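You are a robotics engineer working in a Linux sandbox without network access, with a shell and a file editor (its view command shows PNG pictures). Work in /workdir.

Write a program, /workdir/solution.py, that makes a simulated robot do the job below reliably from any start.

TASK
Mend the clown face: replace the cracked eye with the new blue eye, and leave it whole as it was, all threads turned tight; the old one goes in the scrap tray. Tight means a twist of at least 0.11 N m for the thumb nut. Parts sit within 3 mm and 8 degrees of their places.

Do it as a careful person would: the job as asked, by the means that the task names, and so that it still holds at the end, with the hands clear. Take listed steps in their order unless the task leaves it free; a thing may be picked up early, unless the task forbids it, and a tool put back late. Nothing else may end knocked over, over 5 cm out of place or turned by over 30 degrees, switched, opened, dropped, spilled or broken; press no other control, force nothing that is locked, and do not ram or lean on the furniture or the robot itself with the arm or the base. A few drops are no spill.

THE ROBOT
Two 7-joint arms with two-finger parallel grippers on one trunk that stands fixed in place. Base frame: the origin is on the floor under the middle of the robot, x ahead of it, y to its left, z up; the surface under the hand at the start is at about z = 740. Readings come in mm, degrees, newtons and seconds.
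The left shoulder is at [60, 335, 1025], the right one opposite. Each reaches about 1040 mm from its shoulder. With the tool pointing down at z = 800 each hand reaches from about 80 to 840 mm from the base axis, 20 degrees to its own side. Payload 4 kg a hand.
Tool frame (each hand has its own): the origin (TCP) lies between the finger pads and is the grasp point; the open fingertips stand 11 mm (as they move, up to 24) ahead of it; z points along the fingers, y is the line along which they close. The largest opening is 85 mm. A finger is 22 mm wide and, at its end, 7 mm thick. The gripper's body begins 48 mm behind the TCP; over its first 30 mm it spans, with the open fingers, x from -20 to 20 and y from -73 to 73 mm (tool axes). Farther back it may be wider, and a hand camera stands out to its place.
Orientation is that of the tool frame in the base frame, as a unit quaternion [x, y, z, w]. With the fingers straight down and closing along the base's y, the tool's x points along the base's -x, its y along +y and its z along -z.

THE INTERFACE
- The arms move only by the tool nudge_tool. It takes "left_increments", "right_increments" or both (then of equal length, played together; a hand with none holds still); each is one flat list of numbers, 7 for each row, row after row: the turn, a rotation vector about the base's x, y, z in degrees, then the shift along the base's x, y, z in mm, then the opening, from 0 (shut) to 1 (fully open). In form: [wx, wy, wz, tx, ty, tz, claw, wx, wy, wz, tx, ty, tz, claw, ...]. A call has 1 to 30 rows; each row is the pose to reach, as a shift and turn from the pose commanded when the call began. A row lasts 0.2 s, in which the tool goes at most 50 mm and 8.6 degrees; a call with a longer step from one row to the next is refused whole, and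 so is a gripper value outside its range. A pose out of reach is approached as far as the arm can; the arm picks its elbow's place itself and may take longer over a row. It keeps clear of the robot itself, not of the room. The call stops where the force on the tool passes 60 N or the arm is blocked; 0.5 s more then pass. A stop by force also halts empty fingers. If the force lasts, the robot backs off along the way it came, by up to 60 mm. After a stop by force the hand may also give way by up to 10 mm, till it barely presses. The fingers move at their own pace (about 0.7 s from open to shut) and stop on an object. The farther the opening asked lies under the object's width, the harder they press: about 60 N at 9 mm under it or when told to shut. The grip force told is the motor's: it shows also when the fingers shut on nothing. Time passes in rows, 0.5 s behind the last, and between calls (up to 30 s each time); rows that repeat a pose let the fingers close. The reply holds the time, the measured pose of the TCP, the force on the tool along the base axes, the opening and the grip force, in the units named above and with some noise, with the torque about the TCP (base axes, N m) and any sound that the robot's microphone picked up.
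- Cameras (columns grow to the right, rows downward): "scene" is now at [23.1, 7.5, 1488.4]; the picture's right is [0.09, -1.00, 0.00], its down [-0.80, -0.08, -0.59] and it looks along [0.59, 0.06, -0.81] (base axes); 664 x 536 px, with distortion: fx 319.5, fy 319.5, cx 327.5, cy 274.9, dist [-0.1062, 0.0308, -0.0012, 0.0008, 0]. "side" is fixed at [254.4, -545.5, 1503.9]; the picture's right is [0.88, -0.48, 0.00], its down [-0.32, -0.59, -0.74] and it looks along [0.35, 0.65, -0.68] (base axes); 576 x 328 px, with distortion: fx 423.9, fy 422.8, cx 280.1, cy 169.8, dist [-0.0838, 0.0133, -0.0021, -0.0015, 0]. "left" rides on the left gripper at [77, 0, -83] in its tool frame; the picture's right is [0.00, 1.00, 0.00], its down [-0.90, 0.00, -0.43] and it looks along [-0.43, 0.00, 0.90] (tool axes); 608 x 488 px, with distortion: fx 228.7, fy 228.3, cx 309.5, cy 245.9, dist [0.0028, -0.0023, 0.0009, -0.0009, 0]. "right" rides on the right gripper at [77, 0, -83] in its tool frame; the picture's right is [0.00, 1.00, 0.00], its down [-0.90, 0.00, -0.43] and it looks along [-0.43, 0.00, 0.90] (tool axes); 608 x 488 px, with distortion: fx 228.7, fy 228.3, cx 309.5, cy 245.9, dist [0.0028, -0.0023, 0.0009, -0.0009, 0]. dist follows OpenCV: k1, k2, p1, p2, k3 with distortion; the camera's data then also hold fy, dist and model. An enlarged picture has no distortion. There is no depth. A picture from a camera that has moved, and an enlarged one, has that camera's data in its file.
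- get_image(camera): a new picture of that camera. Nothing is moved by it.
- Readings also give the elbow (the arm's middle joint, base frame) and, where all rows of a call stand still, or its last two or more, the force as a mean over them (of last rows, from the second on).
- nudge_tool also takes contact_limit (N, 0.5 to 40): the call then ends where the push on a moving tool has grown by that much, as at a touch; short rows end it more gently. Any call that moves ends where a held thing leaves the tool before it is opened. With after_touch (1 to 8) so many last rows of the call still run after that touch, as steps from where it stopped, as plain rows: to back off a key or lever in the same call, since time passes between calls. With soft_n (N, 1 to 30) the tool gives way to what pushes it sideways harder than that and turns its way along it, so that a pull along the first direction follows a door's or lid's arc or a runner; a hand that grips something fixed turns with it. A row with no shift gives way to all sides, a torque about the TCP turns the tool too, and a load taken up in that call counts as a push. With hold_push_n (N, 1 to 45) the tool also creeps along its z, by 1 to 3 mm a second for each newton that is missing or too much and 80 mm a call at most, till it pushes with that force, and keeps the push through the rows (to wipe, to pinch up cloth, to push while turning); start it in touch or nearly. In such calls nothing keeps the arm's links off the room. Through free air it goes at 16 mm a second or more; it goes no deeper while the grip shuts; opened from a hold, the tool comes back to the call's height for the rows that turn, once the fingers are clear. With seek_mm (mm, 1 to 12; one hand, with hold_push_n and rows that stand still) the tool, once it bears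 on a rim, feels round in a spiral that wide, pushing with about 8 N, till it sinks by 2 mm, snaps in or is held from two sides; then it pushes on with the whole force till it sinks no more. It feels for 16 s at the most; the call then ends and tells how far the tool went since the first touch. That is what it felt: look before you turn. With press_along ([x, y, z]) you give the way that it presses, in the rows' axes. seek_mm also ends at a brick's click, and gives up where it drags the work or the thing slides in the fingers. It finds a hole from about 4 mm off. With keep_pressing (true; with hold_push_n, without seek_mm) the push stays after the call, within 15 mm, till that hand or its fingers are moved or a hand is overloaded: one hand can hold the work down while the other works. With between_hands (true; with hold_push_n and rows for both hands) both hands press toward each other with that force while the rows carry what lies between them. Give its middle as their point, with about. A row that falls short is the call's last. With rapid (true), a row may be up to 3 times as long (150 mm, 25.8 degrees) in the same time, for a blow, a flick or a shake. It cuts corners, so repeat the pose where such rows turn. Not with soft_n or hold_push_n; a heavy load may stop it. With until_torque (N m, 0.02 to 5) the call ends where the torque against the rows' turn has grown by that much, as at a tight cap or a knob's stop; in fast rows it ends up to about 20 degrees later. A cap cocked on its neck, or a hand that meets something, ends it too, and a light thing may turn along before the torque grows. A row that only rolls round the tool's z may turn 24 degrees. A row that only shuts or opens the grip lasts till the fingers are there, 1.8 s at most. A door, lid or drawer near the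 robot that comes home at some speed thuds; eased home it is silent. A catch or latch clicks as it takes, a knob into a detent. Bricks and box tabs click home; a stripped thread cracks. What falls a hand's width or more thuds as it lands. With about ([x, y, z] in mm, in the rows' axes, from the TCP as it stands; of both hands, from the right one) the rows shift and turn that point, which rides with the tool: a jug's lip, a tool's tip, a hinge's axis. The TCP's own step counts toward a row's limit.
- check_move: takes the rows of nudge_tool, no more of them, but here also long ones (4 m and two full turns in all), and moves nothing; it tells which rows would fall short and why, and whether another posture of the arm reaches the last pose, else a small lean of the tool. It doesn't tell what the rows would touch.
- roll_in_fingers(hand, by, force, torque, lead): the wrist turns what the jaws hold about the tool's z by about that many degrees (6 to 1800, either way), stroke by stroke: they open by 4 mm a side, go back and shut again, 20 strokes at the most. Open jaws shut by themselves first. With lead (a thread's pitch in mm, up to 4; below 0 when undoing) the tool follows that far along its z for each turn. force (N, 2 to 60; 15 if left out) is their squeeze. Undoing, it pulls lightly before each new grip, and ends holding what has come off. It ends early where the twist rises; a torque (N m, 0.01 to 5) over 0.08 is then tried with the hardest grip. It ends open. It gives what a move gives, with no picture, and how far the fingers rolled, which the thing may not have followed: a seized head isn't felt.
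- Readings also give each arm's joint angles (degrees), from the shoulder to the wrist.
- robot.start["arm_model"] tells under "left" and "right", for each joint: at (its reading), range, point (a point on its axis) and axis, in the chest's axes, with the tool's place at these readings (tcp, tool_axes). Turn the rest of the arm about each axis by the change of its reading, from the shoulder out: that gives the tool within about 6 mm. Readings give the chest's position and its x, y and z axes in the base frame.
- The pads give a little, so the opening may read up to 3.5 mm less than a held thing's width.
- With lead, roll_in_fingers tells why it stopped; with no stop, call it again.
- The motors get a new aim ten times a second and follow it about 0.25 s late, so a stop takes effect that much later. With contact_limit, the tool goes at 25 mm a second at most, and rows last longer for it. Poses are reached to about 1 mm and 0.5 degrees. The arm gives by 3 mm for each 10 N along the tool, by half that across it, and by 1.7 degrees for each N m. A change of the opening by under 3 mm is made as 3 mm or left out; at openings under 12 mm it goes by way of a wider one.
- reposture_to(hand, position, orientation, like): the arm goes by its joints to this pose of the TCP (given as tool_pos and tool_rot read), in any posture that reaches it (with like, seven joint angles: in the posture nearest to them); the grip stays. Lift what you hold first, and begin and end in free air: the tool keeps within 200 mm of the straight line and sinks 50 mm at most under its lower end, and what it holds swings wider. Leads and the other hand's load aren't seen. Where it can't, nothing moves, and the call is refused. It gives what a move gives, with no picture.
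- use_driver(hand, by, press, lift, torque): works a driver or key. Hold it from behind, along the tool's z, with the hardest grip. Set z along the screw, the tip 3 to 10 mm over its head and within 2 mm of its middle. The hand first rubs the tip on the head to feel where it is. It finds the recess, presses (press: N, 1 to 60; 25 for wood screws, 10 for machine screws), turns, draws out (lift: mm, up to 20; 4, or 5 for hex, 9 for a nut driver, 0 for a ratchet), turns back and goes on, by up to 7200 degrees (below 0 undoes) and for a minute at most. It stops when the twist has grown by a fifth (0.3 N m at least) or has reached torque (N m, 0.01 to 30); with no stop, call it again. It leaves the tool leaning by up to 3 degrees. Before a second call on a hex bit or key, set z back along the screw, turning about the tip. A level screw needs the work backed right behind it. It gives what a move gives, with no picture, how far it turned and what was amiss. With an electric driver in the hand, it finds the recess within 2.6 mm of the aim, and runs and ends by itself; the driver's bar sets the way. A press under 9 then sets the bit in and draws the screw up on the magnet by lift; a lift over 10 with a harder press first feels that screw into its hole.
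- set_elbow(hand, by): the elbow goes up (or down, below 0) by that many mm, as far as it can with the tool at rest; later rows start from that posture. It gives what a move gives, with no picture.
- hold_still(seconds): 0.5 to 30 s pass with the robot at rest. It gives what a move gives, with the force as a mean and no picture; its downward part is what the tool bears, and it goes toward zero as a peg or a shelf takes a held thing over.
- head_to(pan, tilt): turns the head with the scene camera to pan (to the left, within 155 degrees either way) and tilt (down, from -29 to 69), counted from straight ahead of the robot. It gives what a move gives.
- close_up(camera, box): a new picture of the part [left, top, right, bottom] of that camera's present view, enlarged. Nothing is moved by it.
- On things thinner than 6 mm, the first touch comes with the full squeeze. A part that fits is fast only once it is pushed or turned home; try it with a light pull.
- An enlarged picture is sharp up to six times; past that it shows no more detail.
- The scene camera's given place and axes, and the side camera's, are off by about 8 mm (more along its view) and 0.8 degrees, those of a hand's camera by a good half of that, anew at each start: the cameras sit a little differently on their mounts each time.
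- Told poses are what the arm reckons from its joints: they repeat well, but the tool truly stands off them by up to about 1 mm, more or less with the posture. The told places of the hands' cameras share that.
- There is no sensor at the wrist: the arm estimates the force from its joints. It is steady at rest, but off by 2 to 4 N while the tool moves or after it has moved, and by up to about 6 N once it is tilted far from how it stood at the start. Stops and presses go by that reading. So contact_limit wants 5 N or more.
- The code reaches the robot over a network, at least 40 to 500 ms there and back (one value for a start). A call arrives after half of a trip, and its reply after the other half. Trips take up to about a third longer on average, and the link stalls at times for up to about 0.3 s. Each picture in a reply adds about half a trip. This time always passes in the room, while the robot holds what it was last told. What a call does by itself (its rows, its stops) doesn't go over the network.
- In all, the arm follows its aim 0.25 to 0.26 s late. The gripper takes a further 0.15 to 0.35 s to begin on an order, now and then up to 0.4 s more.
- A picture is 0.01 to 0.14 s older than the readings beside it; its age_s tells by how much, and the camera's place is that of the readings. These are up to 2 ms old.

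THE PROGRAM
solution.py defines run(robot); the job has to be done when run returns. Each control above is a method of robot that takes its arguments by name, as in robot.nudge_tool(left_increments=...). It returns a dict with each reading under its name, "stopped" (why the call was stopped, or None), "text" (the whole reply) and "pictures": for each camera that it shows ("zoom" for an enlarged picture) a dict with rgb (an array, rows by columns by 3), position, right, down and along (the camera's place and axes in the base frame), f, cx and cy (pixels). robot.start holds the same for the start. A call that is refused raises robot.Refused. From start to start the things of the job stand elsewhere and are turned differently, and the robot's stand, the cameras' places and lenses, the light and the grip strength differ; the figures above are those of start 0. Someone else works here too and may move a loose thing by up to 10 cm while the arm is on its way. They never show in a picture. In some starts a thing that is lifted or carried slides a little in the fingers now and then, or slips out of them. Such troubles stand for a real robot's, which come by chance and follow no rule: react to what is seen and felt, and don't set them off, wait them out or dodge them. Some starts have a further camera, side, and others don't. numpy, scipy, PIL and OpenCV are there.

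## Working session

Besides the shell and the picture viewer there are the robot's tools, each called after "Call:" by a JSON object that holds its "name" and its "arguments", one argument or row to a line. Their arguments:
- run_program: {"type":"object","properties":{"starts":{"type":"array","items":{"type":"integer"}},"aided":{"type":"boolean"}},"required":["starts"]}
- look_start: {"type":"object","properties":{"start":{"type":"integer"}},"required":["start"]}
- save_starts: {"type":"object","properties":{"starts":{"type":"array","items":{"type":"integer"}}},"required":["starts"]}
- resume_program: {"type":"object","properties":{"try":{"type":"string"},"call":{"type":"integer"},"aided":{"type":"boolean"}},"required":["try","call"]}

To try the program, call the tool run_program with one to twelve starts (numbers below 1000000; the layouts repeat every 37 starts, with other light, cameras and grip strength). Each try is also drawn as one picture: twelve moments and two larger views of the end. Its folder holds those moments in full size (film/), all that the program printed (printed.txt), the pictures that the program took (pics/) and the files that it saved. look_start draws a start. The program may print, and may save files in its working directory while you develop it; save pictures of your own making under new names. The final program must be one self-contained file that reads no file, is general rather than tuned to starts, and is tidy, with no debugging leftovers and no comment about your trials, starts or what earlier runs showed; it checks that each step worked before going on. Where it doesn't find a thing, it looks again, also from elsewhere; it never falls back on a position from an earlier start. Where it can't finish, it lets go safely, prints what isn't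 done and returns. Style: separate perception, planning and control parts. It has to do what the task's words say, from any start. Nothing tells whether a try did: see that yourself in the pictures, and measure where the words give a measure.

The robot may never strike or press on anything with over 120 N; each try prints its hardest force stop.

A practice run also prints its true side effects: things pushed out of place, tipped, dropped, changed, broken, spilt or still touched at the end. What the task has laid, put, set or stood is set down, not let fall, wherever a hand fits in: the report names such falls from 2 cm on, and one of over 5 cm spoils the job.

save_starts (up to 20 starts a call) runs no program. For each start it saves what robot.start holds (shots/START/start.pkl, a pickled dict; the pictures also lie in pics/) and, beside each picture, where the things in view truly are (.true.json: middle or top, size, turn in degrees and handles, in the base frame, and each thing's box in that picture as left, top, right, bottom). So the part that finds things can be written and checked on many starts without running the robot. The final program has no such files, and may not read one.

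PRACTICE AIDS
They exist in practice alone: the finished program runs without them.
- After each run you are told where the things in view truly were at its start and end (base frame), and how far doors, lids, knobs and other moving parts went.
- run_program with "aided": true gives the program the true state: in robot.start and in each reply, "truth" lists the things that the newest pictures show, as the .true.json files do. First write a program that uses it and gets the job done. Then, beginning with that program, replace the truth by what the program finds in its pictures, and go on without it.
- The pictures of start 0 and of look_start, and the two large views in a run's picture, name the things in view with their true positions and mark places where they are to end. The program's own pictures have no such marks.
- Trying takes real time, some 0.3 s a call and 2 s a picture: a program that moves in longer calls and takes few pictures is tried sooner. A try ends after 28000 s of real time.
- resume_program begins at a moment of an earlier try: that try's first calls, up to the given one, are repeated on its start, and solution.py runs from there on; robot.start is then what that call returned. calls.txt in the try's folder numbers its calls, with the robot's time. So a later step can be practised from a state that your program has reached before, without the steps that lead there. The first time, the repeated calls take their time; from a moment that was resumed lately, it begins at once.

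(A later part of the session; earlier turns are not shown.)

```bash
cd /workdir && ls && wc -l src/*.py && cat src/g_job.py
```

```text
build.sh
dev
m0.png
m1.png
m2.png
mont.py
pics
runs
shots
solution.py
src
src_022
src_025
src_030
start0
summ.py
  136 src/a_head.py
  228 src/b_shapes.py
  257 src/c_core.py
  163 src/d_find.py
  419 src/e_plan.py
  429 src/f_arm.py
  345 src/g_job.py
 1977 total
# ======================================================================================
# Control: the steps of the job
# ======================================================================================

REST_PLACES = {'left': (380, 400, 1080), 'right': (380, -400, 1080)}
TRIES = 12


def find_head(robot, arms):
    """Finds the clown's face with the head camera and makes sure of it with the nearer hand."""
    for pan, tilt in ((0, 50), (0, 38), (30, 50), (-30, 50), (0, 62)):
        robot.head_to(pan=pan, tilt=tilt)
        scene = Sight(robot)
        view = scene.snap(scene.centre - (0, 0.03 * scene.size[1]), 0.5)
        scene.camera.wood = wood_colour(view.rgb)
        for nose in noses(view)[:2]:
            arm = arms['left' if nose.place[1] > 0 else 'right']
            with suppress(Setback):
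                return approach_face(robot, arm, nose.place)
            arm.glide(tool_pose(REST_PLACES[arm.side]))
    raise Setback('the clown face is nowhere to be seen')


def approach_face(robot, arm, nose):
    """Looks at a supposed nose from above; gives a hand that knows the bench, and wide views."""
    stands = [tool_pose(nose + (-100, 0, 170)), tool_pose(nose + (-60, 70 * arm.span.sign, 170))]
    if not all(np.isfinite(arm.span.effort(stand)) for stand in stands):
        raise Setback('the face is out of reach')
    arm.glide(stands[0], WIDE_OPEN, rest=2)
    sight = Sight(robot, arm)
    wide_views, close_views = [sight.wide()], [sight.zoom(nose, 75)]
    sight.camera.mount = mount_by_fingers(wide_views[0]).mount
    arm.glide(stands[1], rest=2)
    wide_views.append(sight.wide())
    close_views.append(sight.zoom(nose, 75))
    fits = [recognise_face(point, close_views)
            for point in middles(PLATE, close_views, nose[2] - PLATE.middle[2])
            if np.linalg.norm(point - nose) < 60]
    if not fits or best_of(fits).score < 0.5:
        raise Setback('that is not the face')
    bench = Bench(best_of(fits).place)
    bench.chart(wide_views)
    hand = Hand(arm, sight, bench)
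    calibrate(hand, wide_views, close_views)
    return hand, wide_views


def calibrate(hand, wide_views, views):
    """Views the face from many sides, which tells both its place and the camera's on the hand."""
    sight, head = hand.sight, hand.bench.head
    nose = carry(head, PLATE.middle)
    for distance, yaw, lean in ((120, 0, 0), (60, 0, 18), (60, -30, 5), (55, 0, 0), (55, 35, 0),
                                (55, 75, 0), (110, 75, 0)):
        hand.go_and_face(nose, distance, yaw, lean)
        views.append(sight.zoom(nose - 8 * UP, 45))
        if distance > 100:
            wide_views.append(sight.wide())
    finger_view = sight.zoom(carry(hand.arm.tool, (0, 0, -3)), 50)
    for reach in (5.0, 1.5):
        head, score, sight.camera.mount = mount_by_face(head, views, finger_view, reach)
    if score < 0.7:
        raise Setback('the views of the face do not agree')
    hand.bench = Bench(head)
    hand.bench.chart(wide_views)


class ThumbScrew:
    """Turns the thumb nut on its stud in short strokes that keep the fingers clear of the eyes."""

    SWING = 38.0
    OFF_CENTRE = 5.0
    OPEN, LIGHT, FIRM = 24.0, 12.0, 8.0
    RISE_PER_STROKE = 0.19
    TWIST, LAST_TWIST = 0.16, 0.25

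    def __init__(self, hand, seat):
        self.hand, self.arm, self.seat = hand, hand.arm, seat
        self.height = 0.0

    def tool(self, angle, push=0.0):
        place = self.seat[:3, 3] + UP * (max(self.height + 25.2, 26.3) - push)
        return tool_pose(place, bearing(self.seat[:, 0]) + angle) @ pose((self.OFF_CENTRE, 0, 0))

    def straddle(self, way):
        """Brings the open fingers down round the nut, to where a stroke begins."""
        tool = self.tool(-way * self.SWING)
        self.hand.travel(backed(tool, HOVER), self.OPEN)
        self.measure()
        if self.arm.feel_toward(tool, 8, 8.0) > 2.5:
            raise Setback('the fingers do not get down round the thumb nut')

    def measure(self):
        """Looks how high the nut stands over its seat."""
        bench, guess = self.hand.bench, shifted(self.seat, UP * self.height)
        view = self.hand.view_of(NUT, guess)
        found = fit(NUT.shape, guess, [view], (0.15, 0.15, 4, 0, 0, 0), others=bench.solids(NUT))
        if found.score < 0.5:
            self.hand.forget(NUT)
            raise Setback('the thumb nut is not on its stud')
        self.height = found.place[2, 3] - self.seat[2, 3]
        bench.places[NUT] = shifted(self.seat, UP * self.height)

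    def strokes(self, way, grip):
        """Three strokes, anticlockwise for way 1, and a look at what they did."""
        angles, rows = way * np.linspace(-self.SWING, self.SWING, 5), []
        push = 0.2 if way < 0 else -0.05
        self.arm.move(self.tool(angles[0]), self.OPEN)
        for _ in range(3):
            rows += [(self.tool(angle, push * index), grip) for index, angle in enumerate(angles)]
            self.height = np.clip(self.height + way * self.RISE_PER_STROKE, 0, THREAD_LENGTH + 1)
            rows += [(self.tool(angle), self.OPEN) for angle in angles[::-1]]
        self.arm.play(rows)
        self.measure()

    def undo(self):
        """Turns the nut until it has risen off its thread, and a little more."""
        self.straddle(1)
        spare = 0
        for _ in range(20):
            self.strokes(1, self.FIRM if self.height < 1 else self.LIGHT)
            spare += self.height > THREAD_LENGTH - 0.9
            if spare == 3:
                return
        raise Setback('the thumb nut does not come loose')

    def run_down(self):
        """Turns the nut down until it is all but seated."""
        self.straddle(-1)
        start = self.height
        for batch in range(18):
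            if self.height < 0.6:
                return
            if batch == 5 and self.height > start - 1.2:
                break
            self.strokes(-1, self.LIGHT)
        raise Setback('the thumb nut does not take its thread')

    def firm_stroke(self, twist, swing):
        """A slow stroke with a firm grip that ends at a twist; tells if it met that at once."""
        arm = self.arm
        arm.move(self.tool(self.SWING), self.OPEN)
        arm.set_grip(self.FIRM)
        start = arm.tool
        rows = [(self.tool(self.SWING - angle), self.FIRM) for angle in np.arange(4, swing + 1, 4)]
        at_once = arm.play(rows, until_torque=twist) and difference(arm.tool, start)[1] < 20
        arm.set_grip(self.OPEN)
        return at_once

    def tighten(self):
        """Turns on until three strokes in a row meet the twist at once, then nips the nut up.

        One such stop alone proves little, since the torque reading wavers.
        """
        stops = 0
        for _ in range(24):
            stops = stops + 1 if self.firm_stroke(self.TWIST, 2 * self.SWING) else 0
            if stops == 3:
                self.firm_stroke(self.LAST_TWIST, 20)
                self.measure()
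                if self.height < 1.2:
                    return
                break
        raise Setback('the thumb nut does not get tight')


class Repair:
    """The steps of the job, each of which is tried again after a setback."""

    def __init__(self, hand, wide_views):
        self.hand, self.bench, self.wide_views = hand, hand.bench, wide_views
        self.seats = {PLATE: self.bench.head}

    def steps(self):
        return [('finding the scrap tray and the new eye', self.find_supplies),
                ('taking off the face plate', lambda: self.bring(PLATE, Parking())),
                ('telling the cracked eye from the good one', self.look_inside),
                ('taking off the thumb nut', self.remove_nut),
                ('taking off the eye clamp', lambda: self.bring(CLAMP, Parking())),
                ('putting the cracked eye into the scrap tray', self.scrap_old_eye),
                ('putting in the new eye', self.fit_eyes),
                ('putting the eye clamp back', lambda: self.bring(CLAMP, Seat(self.seats[CLAMP]))),
                ('turning the thumb nut tight', self.fit_nut),
                ('snapping the face plate on', self.fit_plate),
                ('making sure that the cracked eye is in the tray', self.check_scrap)]

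    def attempt(self, step):
        for tries_left in reversed(range(TRIES)):
            try:
                return step()
            except Setback as setback:
                self.hand.recover()
                if not tries_left or isinstance(setback, Lost):
                    raise

    def locate(self, part):
        """Finds a part whose place is not known, and rights it if it is found in another guise.

        One that fell may well be back in its seat.
        """
        hand = self.hand
        if part not in self.bench.places and part in self.seats:
            middle = carry(self.seats[part], part.centre)
            if np.linalg.norm((hand.last_seen[part.name] - middle)[:2]) < 40:
                with suppress(Setback):
                    hand.go_and_face(middle, 75)
                    self.bench.places[part] = self.seats[part]
                    hand.confirm(part)
        for _ in range(4):
            if part in self.bench.places:
                return
            found = hand.search(part)
            if found is not part:
                hand.fish_out(found)
        raise Setback(f'the {part.name} does not come to lie right')

    def look_at_tray(self):
        """Makes sure of the scrap tray's place, and searches for it if it has gone."""
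        if TRAY in self.bench.places:
            self.hand.go_and_face(carry(self.bench.places[TRAY], TRAY.centre), 72)
            with suppress(Setback):
                self.hand.confirm(TRAY)
        self.locate(TRAY)

    def bring(self, part, destination):
        """Takes a part to a destination unless it is there, with a change of grip if need be.

        What has fallen into the scrap tray is taken up and set down properly, if it can be.
        """
        hand = self.hand
        for _ in range(6):
            self.locate(part)
            arrived = destination.has(self.bench, part)
            if arrived and not (part is OLD_EYE and part in hand.fallen):
                return
            grasp, stop = hand.choose_grasp(part, destination)
            if stop is None and arrived:
                return
            if stop is None:
                hand.fish_out(part)
                continue
            hand.take(part, grasp)
            if isinstance(stop, Scrap):
                self.look_at_tray()
            hand.put(stop)
        raise Setback(f'the {part.name} does not stay in its place')

    def find_supplies(self):
        for part in (TRAY, NEW_EYE):
            self.locate(part)
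        self.bench.chart(self.wide_views)

    def look_inside(self):
        """Notes where each part sits in the open head, and which of the eyes is the cracked one."""
        hand, bench, views = self.hand, self.bench, []
        middle = carry(bench.head, (-3, 0, 15))
        for yaw in (60, 0):
            hand.go_and_face(middle, 75, yaw)
            views.append(hand.sight.zoom(middle, 48))
        sockets = sorted((bench.head @ socket for socket in SOCKETS),
                         key=lambda place: sum(blueness(view, place) for view in views))
        seats = {OLD_EYE: sockets[0], GOOD_EYE: sockets[1],
                 NUT: bench.head @ NUT_SEAT, CLAMP: bench.head @ CLAMP_SEAT}
        bench.places.update(seats)
        for part, seat in seats.items():
            found = refine(part, seat, views, bench.solids(part), 2.0)
            if found.score < 0.5:
                raise Setback(f'the {part.name} is not to be seen in the head')
            bench.places[part] = self.seats[part] = found.place
        self.seats[NEW_EYE] = self.seats[OLD_EYE]
        self.screw = ThumbScrew(hand, self.seats[NUT])
        self.seats[NUT] = shifted(self.seats[NUT], UP * LOOSE_NUT_HEIGHT)

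    def remove_nut(self):
        self.locate(NUT)
        if np.linalg.norm((self.bench.places[NUT] - self.seats[NUT])[:2, 3]) < 2:
            self.screw.undo()
        self.bring(NUT, Parking())

    def scrap_old_eye(self):
        self.locate(TRAY)
        self.bring(OLD_EYE, Scrap())

    def fit_eyes(self):
        self.bring(NEW_EYE, Seat(self.seats[NEW_EYE]))
        with suppress(Setback):
            self.hand.confirm(GOOD_EYE)
        self.bring(GOOD_EYE, Seat(self.seats[GOOD_EYE]))

    def fit_nut(self):
        """Sets the nut on its stud and turns it tight; one that does not catch is set on anew."""
        screw = self.screw
        if NUT not in self.bench.places or screw.height > THREAD_LENGTH - 1:
            self.bring(NUT, Parking())
            self.bring(NUT, Seat(self.seats[NUT]))
            screw.height = LOOSE_NUT_HEIGHT
        screw.run_down()
        screw.tighten()

    def fit_plate(self):
        """Sets the face plate on and presses its nose with the shut fingertips until it snaps."""
        hand, arm, seat = self.hand, self.hand.arm, self.seats[PLATE]
        self.bring(PLATE, Seat(shifted(seat, UP * 1.4)))
        hand.go_and_face(carry(seat, PLATE.middle + UP * 11), tip_reach(SHUT) + 15, grip=SHUT)
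        touch = arm.aim
        arm.feel_toward(shifted(touch, -20 * UP), 6, 2.5)
        for _ in range(14):
            arm.move(shifted(arm.aim, -3 * UP), rest=1)
            snapped = 'snap' in arm.reply['text']
            if snapped or arm.reading('ft_force')[2] > 48:
                break
        arm.glide(backed(touch, 35))
        if not snapped:
            self.bring(PLATE, Parking())
            raise Setback('the face plate does not snap on')
        self.bench.places[PLATE] = seat

    def check_scrap(self):
        self.look_at_tray()
        with suppress(Setback):
            self.hand.confirm(OLD_EYE)
        self.scrap_old_eye()


def run(robot):
    arms = {side: Arm(robot, side) for side in REST_PLACES}
    try:
        for side, arm in arms.items():
            arm.glide(tool_pose(REST_PLACES[side]))
        repair = Repair(*find_head(robot, arms))
        for arm in arms.values():
            if arm is not repair.hand.arm:
                arm.glide(shifted(arm.aim, (-60, 180 * arm.span.sign, 0)))
    except Setback as setback:
        print(f'Nothing is done: {setback}.')
        return
    steps = repair.steps()
    try:
        while steps:
            repair.attempt(steps[0][1])
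            steps.pop(0)
        print('The clown face is mended, and the cracked eye is in the scrap tray.')
    except Setback as setback:
        print(f'Gave up: {setback}. Not done: {"; ".join(name for name, _ in steps)}.')
    with suppress(Setback):
        repair.hand.travel(tool_pose(REST_PLACES[repair.hand.arm.side]))
```

```bash
cd /workdir && cat src/f_arm.py
```

```text
# ======================================================================================
# Control: the arm and its camera
# ======================================================================================

SHUT = 0.0
EMPTY = 2.0


class Setback(Exception):
    """Something did not go as planned; the step may be tried again."""


class Lost(Setback):
    """A part has been searched for in vain, so that further tries are of no use."""


class Arm:
    """One arm. Its rows count from the pose last commanded, so that pose is kept as `aim`."""

    def __init__(self, robot, side):
        self.robot, self.side, self.reply = robot, side, robot.start
        self.span = Span(self.reply, side)
        self.aim, self.grip = self.tool, min(self.opening, WIDE_OPEN)

    def reading(self, name):
        return self.reply[f'{self.side}_{name}']

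    @property
    def tool(self):
        axes = Rotation.from_quat(self.reading('tool_rot')).as_matrix()
        return pose(self.reading('tool_pos'), axes)

    @property
    def opening(self):
        return self.reading('opening')

    def increments(self, rows):
        flat = [(*turn_vector(tool @ inverse(self.aim)), *(tool - self.aim)[:3, 3],
                 grip / WIDE_OPEN) for tool, grip in rows]
        return {f'{self.side}_increments': np.ravel(flat).tolist()}

    def can_follow(self, tools):
        """Asks the robot whether the arm can go through some poses one after the other."""
        path = [tool for first, last in zip([self.aim, *tools], tools)
                for tool in self.span.between(first, last, 300.0, 60.0)]
        rows = self.increments([(tool, self.grip) for tool in path[:30]])
        try:
            return 'fall short' not in self.robot.check_move(**rows)['text']
        except self.robot.Refused:
            return True

    def play(self, rows, **options):
        """Runs rows of (pose, opening), and tells whether they were stopped on the way."""
        try:
            self.reply = self.robot.nudge_tool(**self.increments(rows), **options)
        except self.robot.Refused as refusal:
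            raise Setback(f'a move was refused ({refusal})') from refusal
        (last, self.grip), text = rows[-1], self.reply['text']
        way = (last - self.aim)[:3, 3]
        if 'now the measured one' in text or 'out of reach' in text:
            self.aim = self.tool
        elif self.reply['stopped'] and way @ way > 1:
            self.aim = shifted(self.aim, way * (way @ (self.tool - self.aim)[:3, 3]) / (way @ way))
        else:
            self.aim = last
        if 'left the tool' in text:
            raise Setback('the part slipped out of the fingers')
        return bool(self.reply['stopped'])

    def move(self, target, grip=None, step=30.0, rest=0, way=None, **options):
        """Goes to a pose, straight or by a given way, and tells whether it was stopped."""
        tools = (way or self.span.between(self.aim, target, step)) + [target] * rest
        rows = [(tool, self.grip if grip is None else grip) for tool in tools]
        size = 30 if difference(self.aim, target)[1] < 150 else 20
        return any(self.play(rows[at:at + size], **options) for at in range(0, len(rows), size))

    def glide(self, target, grip=None, rest=1, way=None):
        """A move through free air, which also keeps the aim true to where the tool is."""
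        for path in (way, None):
            if self.move(target, grip, rest=rest, way=path):
                raise Setback('the arm was stopped in free air')
            distance, angle = difference(self.tool, target)
            if distance < 2.5 and angle < 2:
                spin = turn(0.2 * turn_vector(self.tool @ inverse(target)))
                self.aim = shifted(pose(target[:3, 3], spin @ target[:3, :3]),
                                   0.2 * (self.tool - target)[:3, 3])
                return
            self.aim = self.tool
        raise Setback('the arm does not reach that far')

    def set_grip(self, grip):
        self.play([(self.aim, grip)] * 2)

    def feel_toward(self, target, force, step):
        """Goes toward a pose until something holds the tool up; tells how far short it ends.

        The force reading wavers in a move, so a stop only counts if a second try gets no farther.
        """
        way, short = unit((target - self.aim)[:3, 3]), np.inf
        while True:
            stopped = self.move(target, step=step, contact_limit=force)
            before, short = short, float(way @ (target - self.tool)[:3, 3])
            if not stopped or short > before - 1.0:
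                return short


class Sight:
    """Enlarged pictures, which have no distortion, from an arm's camera or else from the head's."""

    def __init__(self, robot, arm=None):
        self.robot, self.arm, self.camera = robot, arm, Camera()
        self.name = arm.side if arm else 'scene'
        picture = robot.get_image(camera=self.name)['pictures'][self.name]
        self.camera.wood = wood_colour(picture['rgb'])
        self.size = np.array(picture['rgb'].shape[1::-1])
        self.focal, self.centre = picture['f'], np.array([picture['cx'], picture['cy']])
        self.offsets = []

    def snap(self, middle, share):
        """A view of a share of the picture's width and height round a pixel."""
        half = self.size * np.clip(share, 0.12, 1) / 2
        middle = np.clip(middle, half, self.size - half)
        box = [int(round(edge)) for edge in (*(middle - half), *(middle + half))]
        picture = self.robot.close_up(camera=self.name, box=box)['pictures']['zoom']
        if not self.arm:
            return View(picture, self.camera)
        # A hand camera's told place is up to date, but stands off the arm's own readings.
        tool = told_pose(picture) @ inverse(CAMERA_IN_TOOL)
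        self.offsets.append((tool - self.arm.tool)[:3, 3])
        place = tool[:3, 3] - np.median(self.offsets, axis=0)
        return View(picture, self.camera, place, self.arm.opening)

    def wide(self):
        return self.snap(self.size / 2, 1.0)

    def zoom(self, point, radius):
        """A view from the hand of a ball round a point."""
        local = carry(inverse(self.arm.tool @ CAMERA_IN_TOOL @ self.camera.mount), point)
        scale = self.focal / max(local[2], 30.0)
        return self.snap(self.centre + scale * local[:2], 2 * scale * radius / self.size[1])


class Hand:
    """An arm with its camera on the bench: it looks, picks up and puts down."""

    def __init__(self, arm, sight, bench):
        self.arm, self.sight, self.bench, self.span = arm, sight, bench, arm.span
        self.hold = None
        self.last_seen, self.fallen = {}, set()

    # Getting about and looking.

    def points(self, grip):
        """The hand, with its fingers anywhere from now to that opening, and its load."""
        hold = self.hold
        more = carry(hold.place, hold.part.points) if hold else hand_points(round(grip))
        return np.vstack([hand_points(round(self.arm.opening)), more])

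    def travel(self, tool, grip=None):
        """Goes to a pose, clear of everything. Empty fingers take their new opening on the way."""
        arm = self.arm
        grip = arm.grip if grip is None or self.hold else grip
        if np.linalg.norm((tool - arm.aim)[:2, 3]) > 4 or difference(arm.aim, tool)[1] > 5:
            route = plan_route(Relief(self.bench), self.span, arm.aim, tool, self.points(grip))
            if route is None:
                raise Setback('there is no clear way')
            if difference(arm.aim, route[0])[0] > 1:
                arm.glide(route[0], rest=0)
            arm.glide(route[-1], grip, rest=0, way=route[1:])
        arm.glide(tool, grip, rest=2)

    def go_and_face(self, target, distance, yaw=0.0, lean=0.0, grip=WIDE_OPEN):
        """Points the fingers at a target; the yaw counts toward the arm's own side."""
        tool = plan_viewpoint(Relief(self.bench), self.span, self.points(grip), target, distance,
                              yaw * self.span.sign, lean)
        if tool is None:
            raise Setback('there is no room for the hand')
        self.travel(tool, grip)

    def with_load(self, view):
        if self.hold:
            place = view.tool @ self.hold.place
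            view.blinds += [carry(place, solid) for solid in self.hold.part.solids]
        return view

    def view_of(self, part, place, border=10.0):
        return self.sight.zoom(carry(place, part.centre), part.radius + border)

    def forget(self, part):
        if part in self.bench.places:
            self.last_seen[part.name] = carry(self.bench.places.pop(part), part.centre)

    def confirm(self, part, reach=4.0):
        """Looks at a part where it should be and corrects its place; tells how far that was off."""
        bench = self.bench
        place = bench.places[part]
        view = self.with_load(self.view_of(part, place))
        if not facing_outlines(part.shape, place, view.origin):
            return 0.0
        found = refine(part, place, [view], bench.solids(part), reach)
        if found.score < part.sure:
            self.forget(part)
            raise Setback(f'the {part.name} is not where it should be')
        bench.places[part] = found.place
        return difference(found.place, place)[0]

    def examine(self, guises, lead):
        """Looks closely from two sides at what may be a part in one of its guises.

        Notes the place of the guise that it finds there and gives that guise, or else None.
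        """
        bench, views, radius = self.bench, [], guises[0].radius
        for yaw in (0, 55):
            self.go_and_face(lead, 85 + radius, yaw)
            views.append(self.with_load(self.sight.zoom(lead, radius + 40)))
        for guise in guises:
            points = [point for point in middles(guise, views, bench.table, bench.lookalikes(guise))
                      if bench.may_hold(guise, point)]
            for point in sorted(points, key=lambda point: np.linalg.norm(point - lead))[:2]:
                found = recognise(guise, point, views, bench.table, bench.solids(guise))
                if found.score > guise.sure:
                    bench.places[guise] = found.place
                    return guise
        return None

    def leads(self, guises, tried):
        """Patches on the table or the head that may be a part, in a wide view from here."""
        bench = self.bench
        view = self.with_load(self.sight.wide())
        levels = (bench.table, np.inf), (bench.head[2, 3], 55)
        return [patch.place for guise, (level, radius) in product(guises, levels)
                for patch in patches(view, guise, level, bench.lookalikes(guise))
                if bench.may_hold(guise, patch.place)
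                and np.linalg.norm(patch.place[:2] - bench.head[:2, 3]) < radius
                and all(np.linalg.norm(patch.place - other) > 15 for other in tried)]

    def follow_leads(self, guises, near, tried):
        """Examines a few leads in view, first those in the open and near a point."""
        def doubt(lead):
            return np.linalg.norm((lead - near)[:2]) + 5 * self.bench.clutter_at(lead)

        for _ in range(3):
            leads = self.leads(guises, tried)
            if not leads:
                break
            tried.append(min(leads, key=doubt))
            with suppress(Setback):
                found = self.examine(guises, tried[-1])
                if found:
                    return found
        return None

    def search(self, part):
        """Looks for a part: first round where it was last seen, then from all round the head.

        Gives the guise in which it was found.
        """
        head, guises = self.bench.head[:3, 3], GUISES.get(part, [part])
        near = self.last_seen.get(part.name, head)
        outlooks = [near, *(head + (x, y, 0) for x, y in ((0, 0), (-130, 0), (0, 140), (0, -140)))]
        for yaw in (0, 80, -25, 40):
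            tried = []
            for target in outlooks:
                with suppress(Setback):
                    self.go_and_face([*target[:2], self.bench.table], 200, yaw)
                    found = self.follow_leads(guises, near, tried)
                    if found:
                        return found
        raise Lost(f'the {part.name} is nowhere to be seen')

    # Picking up.

    def first_in_reach(self, plans, source=None):
        """The first plan that the robot, too, takes to be within the arm's reach."""
        for plan in plans[:1] + plans[1::12]:
            places = [plan.goal] if source is None else [source, plan.goal]
            if self.arm.can_follow([shifted(place @ plan.grasp, UP * height)
                                    for place in places for height in (HOVER, 0, HOVER)]):
                return plan
        return None

    def choose_grasp(self, part, destination):
        """A grasp for the way to a destination, or else for a stop on the table to change grip."""
        relief = Relief(self.bench, part)
        for stop in (destination, Parking()):
            plans = plan_carry(relief, self.span, part, stop.goals(relief, self.span, part))
            plan = self.first_in_reach(plans, self.bench.places[part])
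            if plan:
                return plan.grasp, stop
        return None, None

    def fish_out(self, part):
        """Moves a part that offers no proper grip into the open, held whichever way it comes."""
        snatch = plan_snatch(Relief(self.bench, part), self.span, part)
        try:
            if snatch is None:
                raise Setback(f'the hand cannot get at the {part.name}')
            self.take(part, *snatch)
            self.shed()
        finally:
            self.forget(part)

    def take(self, part, grasp, breadth=None):
        """Looks, comes down round a part, looks again, grips it and lifts it.

        With a breadth, the part may turn in the closing fingers, and any hold will do.
        """
        arm, bench = self.arm, self.bench
        least, width = (EMPTY, breadth) if breadth else (part.width - 2.5, part.width)
        self.travel(backed(bench.places[part] @ grasp, HOVER), width + FINGER_PLAY)
        if self.confirm(part) > 0.7:
            arm.glide(backed(bench.places[part] @ grasp, HOVER), rest=0)
        if arm.feel_toward(bench.places[part] @ grasp, 8, 8.0) > 2.5:
            self.forget(part)
            raise Setback(f'the fingers met something on their way to the {part.name}')
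        if self.confirm(part, 3.0) > 2.5:
            raise Setback(f'the {part.name} has moved')
        arm.set_grip(SHUT)
        if not least < arm.opening < width + 2.5:
            self.forget(part)
            raise Setback(f'the fingers did not get hold of the {part.name}')
        place = bench.places[part]
        hold = take_hold(part, place, self.view_of(part, place), bench.solids(part))
        self.lift(hold)

    def lift(self, hold):
        """Draws a gripped part out of its seat, gently at first. Only the plate may need a pull."""
        arm, part = self.arm, hold.part
        start = arm.aim
        if not Parking().has(self.bench, part):
            arm.move(shifted(start, UP * 3), rest=2)
            clear = shifted(start, UP * (part.depth + 2))
            stuck = (arm.move(clear, step=4.0) if part is PLATE
                     else arm.feel_toward(clear, 10, 4.0) > 2.5)
            if stuck:
                arm.move(start, step=4.0)
                raise Setback(f'the {part.name} does not come off')
        self.hold = hold
        self.forget(part)

    # Putting down.

    def check_load(self):
        """Looks at the part in the fingers; tells whether it lies as it did before."""
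        before, arm = self.hold, self.arm
        if abs(arm.opening - before.part.width) > 6:
            raise Setback(f'the {before.part.name} is no longer in the fingers')
        after = check_hold(before, self.view_of(before.part, arm.tool @ before.place))
        self.hold = after or before
        return after is before

    def choose_goal(self, destination):
        part, relief = self.hold.part, Relief(self.bench)
        # Now that the part is held, the fingertips may as well brush what it is put on.
        grasp = backed(inverse(self.hold.place), 2.0)
        plans = plan_put(relief, self.span, part, grasp[None], np.zeros(1),
                         destination.goals(relief, self.span, part))
        plan = self.first_in_reach(plans)
        if plan is None:
            raise Setback(f'the {part.name} cannot be put down as it is held')
        return plan.goal

    def put(self, destination):
        """Carries the held part over a destination, lowers it until it bears and lets go."""
        arm, part = self.arm, self.hold.part
        goal = self.choose_goal(destination)
        clearance = UP * (destination.depth(part) + 10)
        self.travel(shifted(goal @ inverse(self.hold.place), clearance))
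        if not self.check_load():
            goal = self.choose_goal(destination)
            self.travel(shifted(goal @ inverse(self.hold.place), clearance))
        tool = goal @ inverse(self.hold.place)
        height = self.lower(tool)
        if isinstance(destination, Seat) and height > destination.tolerance:
            arm.play([(arm.aim, SHUT)] * 2, hold_push_n=6, seek_mm=3, press_along=[0, 0, -1])
            arm.aim = arm.tool
            height = self.lower(pose([*arm.aim[:2, 3], tool[2, 3]], arm.aim[:3, :3]))
        if not -6 < height < destination.tolerance:
            arm.move(shifted(arm.aim, clearance + UP * max(0, -height)), step=4.0)
            raise Setback(f'the {part.name} does not go down into its place')
        self.let_go(pose([*(arm.tool @ self.hold.place)[:2, 3], goal[2, 3]], goal[:3, :3]))
        self.confirm(part)

    def lower(self, tool):
        """Lowers the load until it bears; tells how far above the given pose the tool then is."""
        return self.arm.feel_toward(shifted(tool, -8 * UP), 5, 2.5) - 8

    def let_go(self, place):
        part, self.hold = self.hold.part, None
        self.bench.places[part] = place
        self.fallen.discard(part)
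        self.arm.set_grip(min(self.arm.opening + FINGER_PLAY, WIDE_OPEN))
        self.arm.glide(withdrawal(part, self.arm.aim), rest=2)

    def shed(self):
        """Lays the load down however it is held: on an open spot, or failing that right here."""
        arm, bench, hold = self.arm, self.bench, self.hold
        plans = plan_shedding(Relief(bench), self.span, hold.part, inverse(hold.place), arm.opening)
        for plan in islice(plans, 20):
            tool = plan.goal @ plan.grasp
            if arm.can_follow([shifted(tool, UP * HOVER), tool, withdrawal(hold.part, tool)]):
                with suppress(Setback):
                    self.travel(shifted(tool, UP * 15))
                break
        if arm.opening <= EMPTY:
            raise Setback('the part slipped out of the fingers')
        self.lower(shifted(arm.aim, -UP * (arm.aim[2, 3] - bench.table - PINCH_AHEAD)))
        self.let_go(arm.tool @ hold.place)

    def recover(self):
        """After a setback: lays down what is still held, and leaves the fingers open and clear.

        A part that has caused trouble is forgotten, so that it is examined afresh.
        """
        arm, part = self.arm, self.hold and self.hold.part
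        for lay_down in (lambda: self.put(Parking()), self.shed):
            if self.hold and arm.opening > EMPTY:
                with suppress(Setback):
                    lay_down()
        if self.hold and arm.opening <= EMPTY:
            self.last_seen[part.name], self.hold = carry(arm.tool, (0, 0, PINCH_AHEAD)), None
            self.fallen.add(part)
        self.forget(part)
        with suppress(Setback):
            if not self.hold:
                arm.set_grip(max(arm.grip, 27))
            arm.glide(raised(arm.aim, self.bench.table + 130))
```

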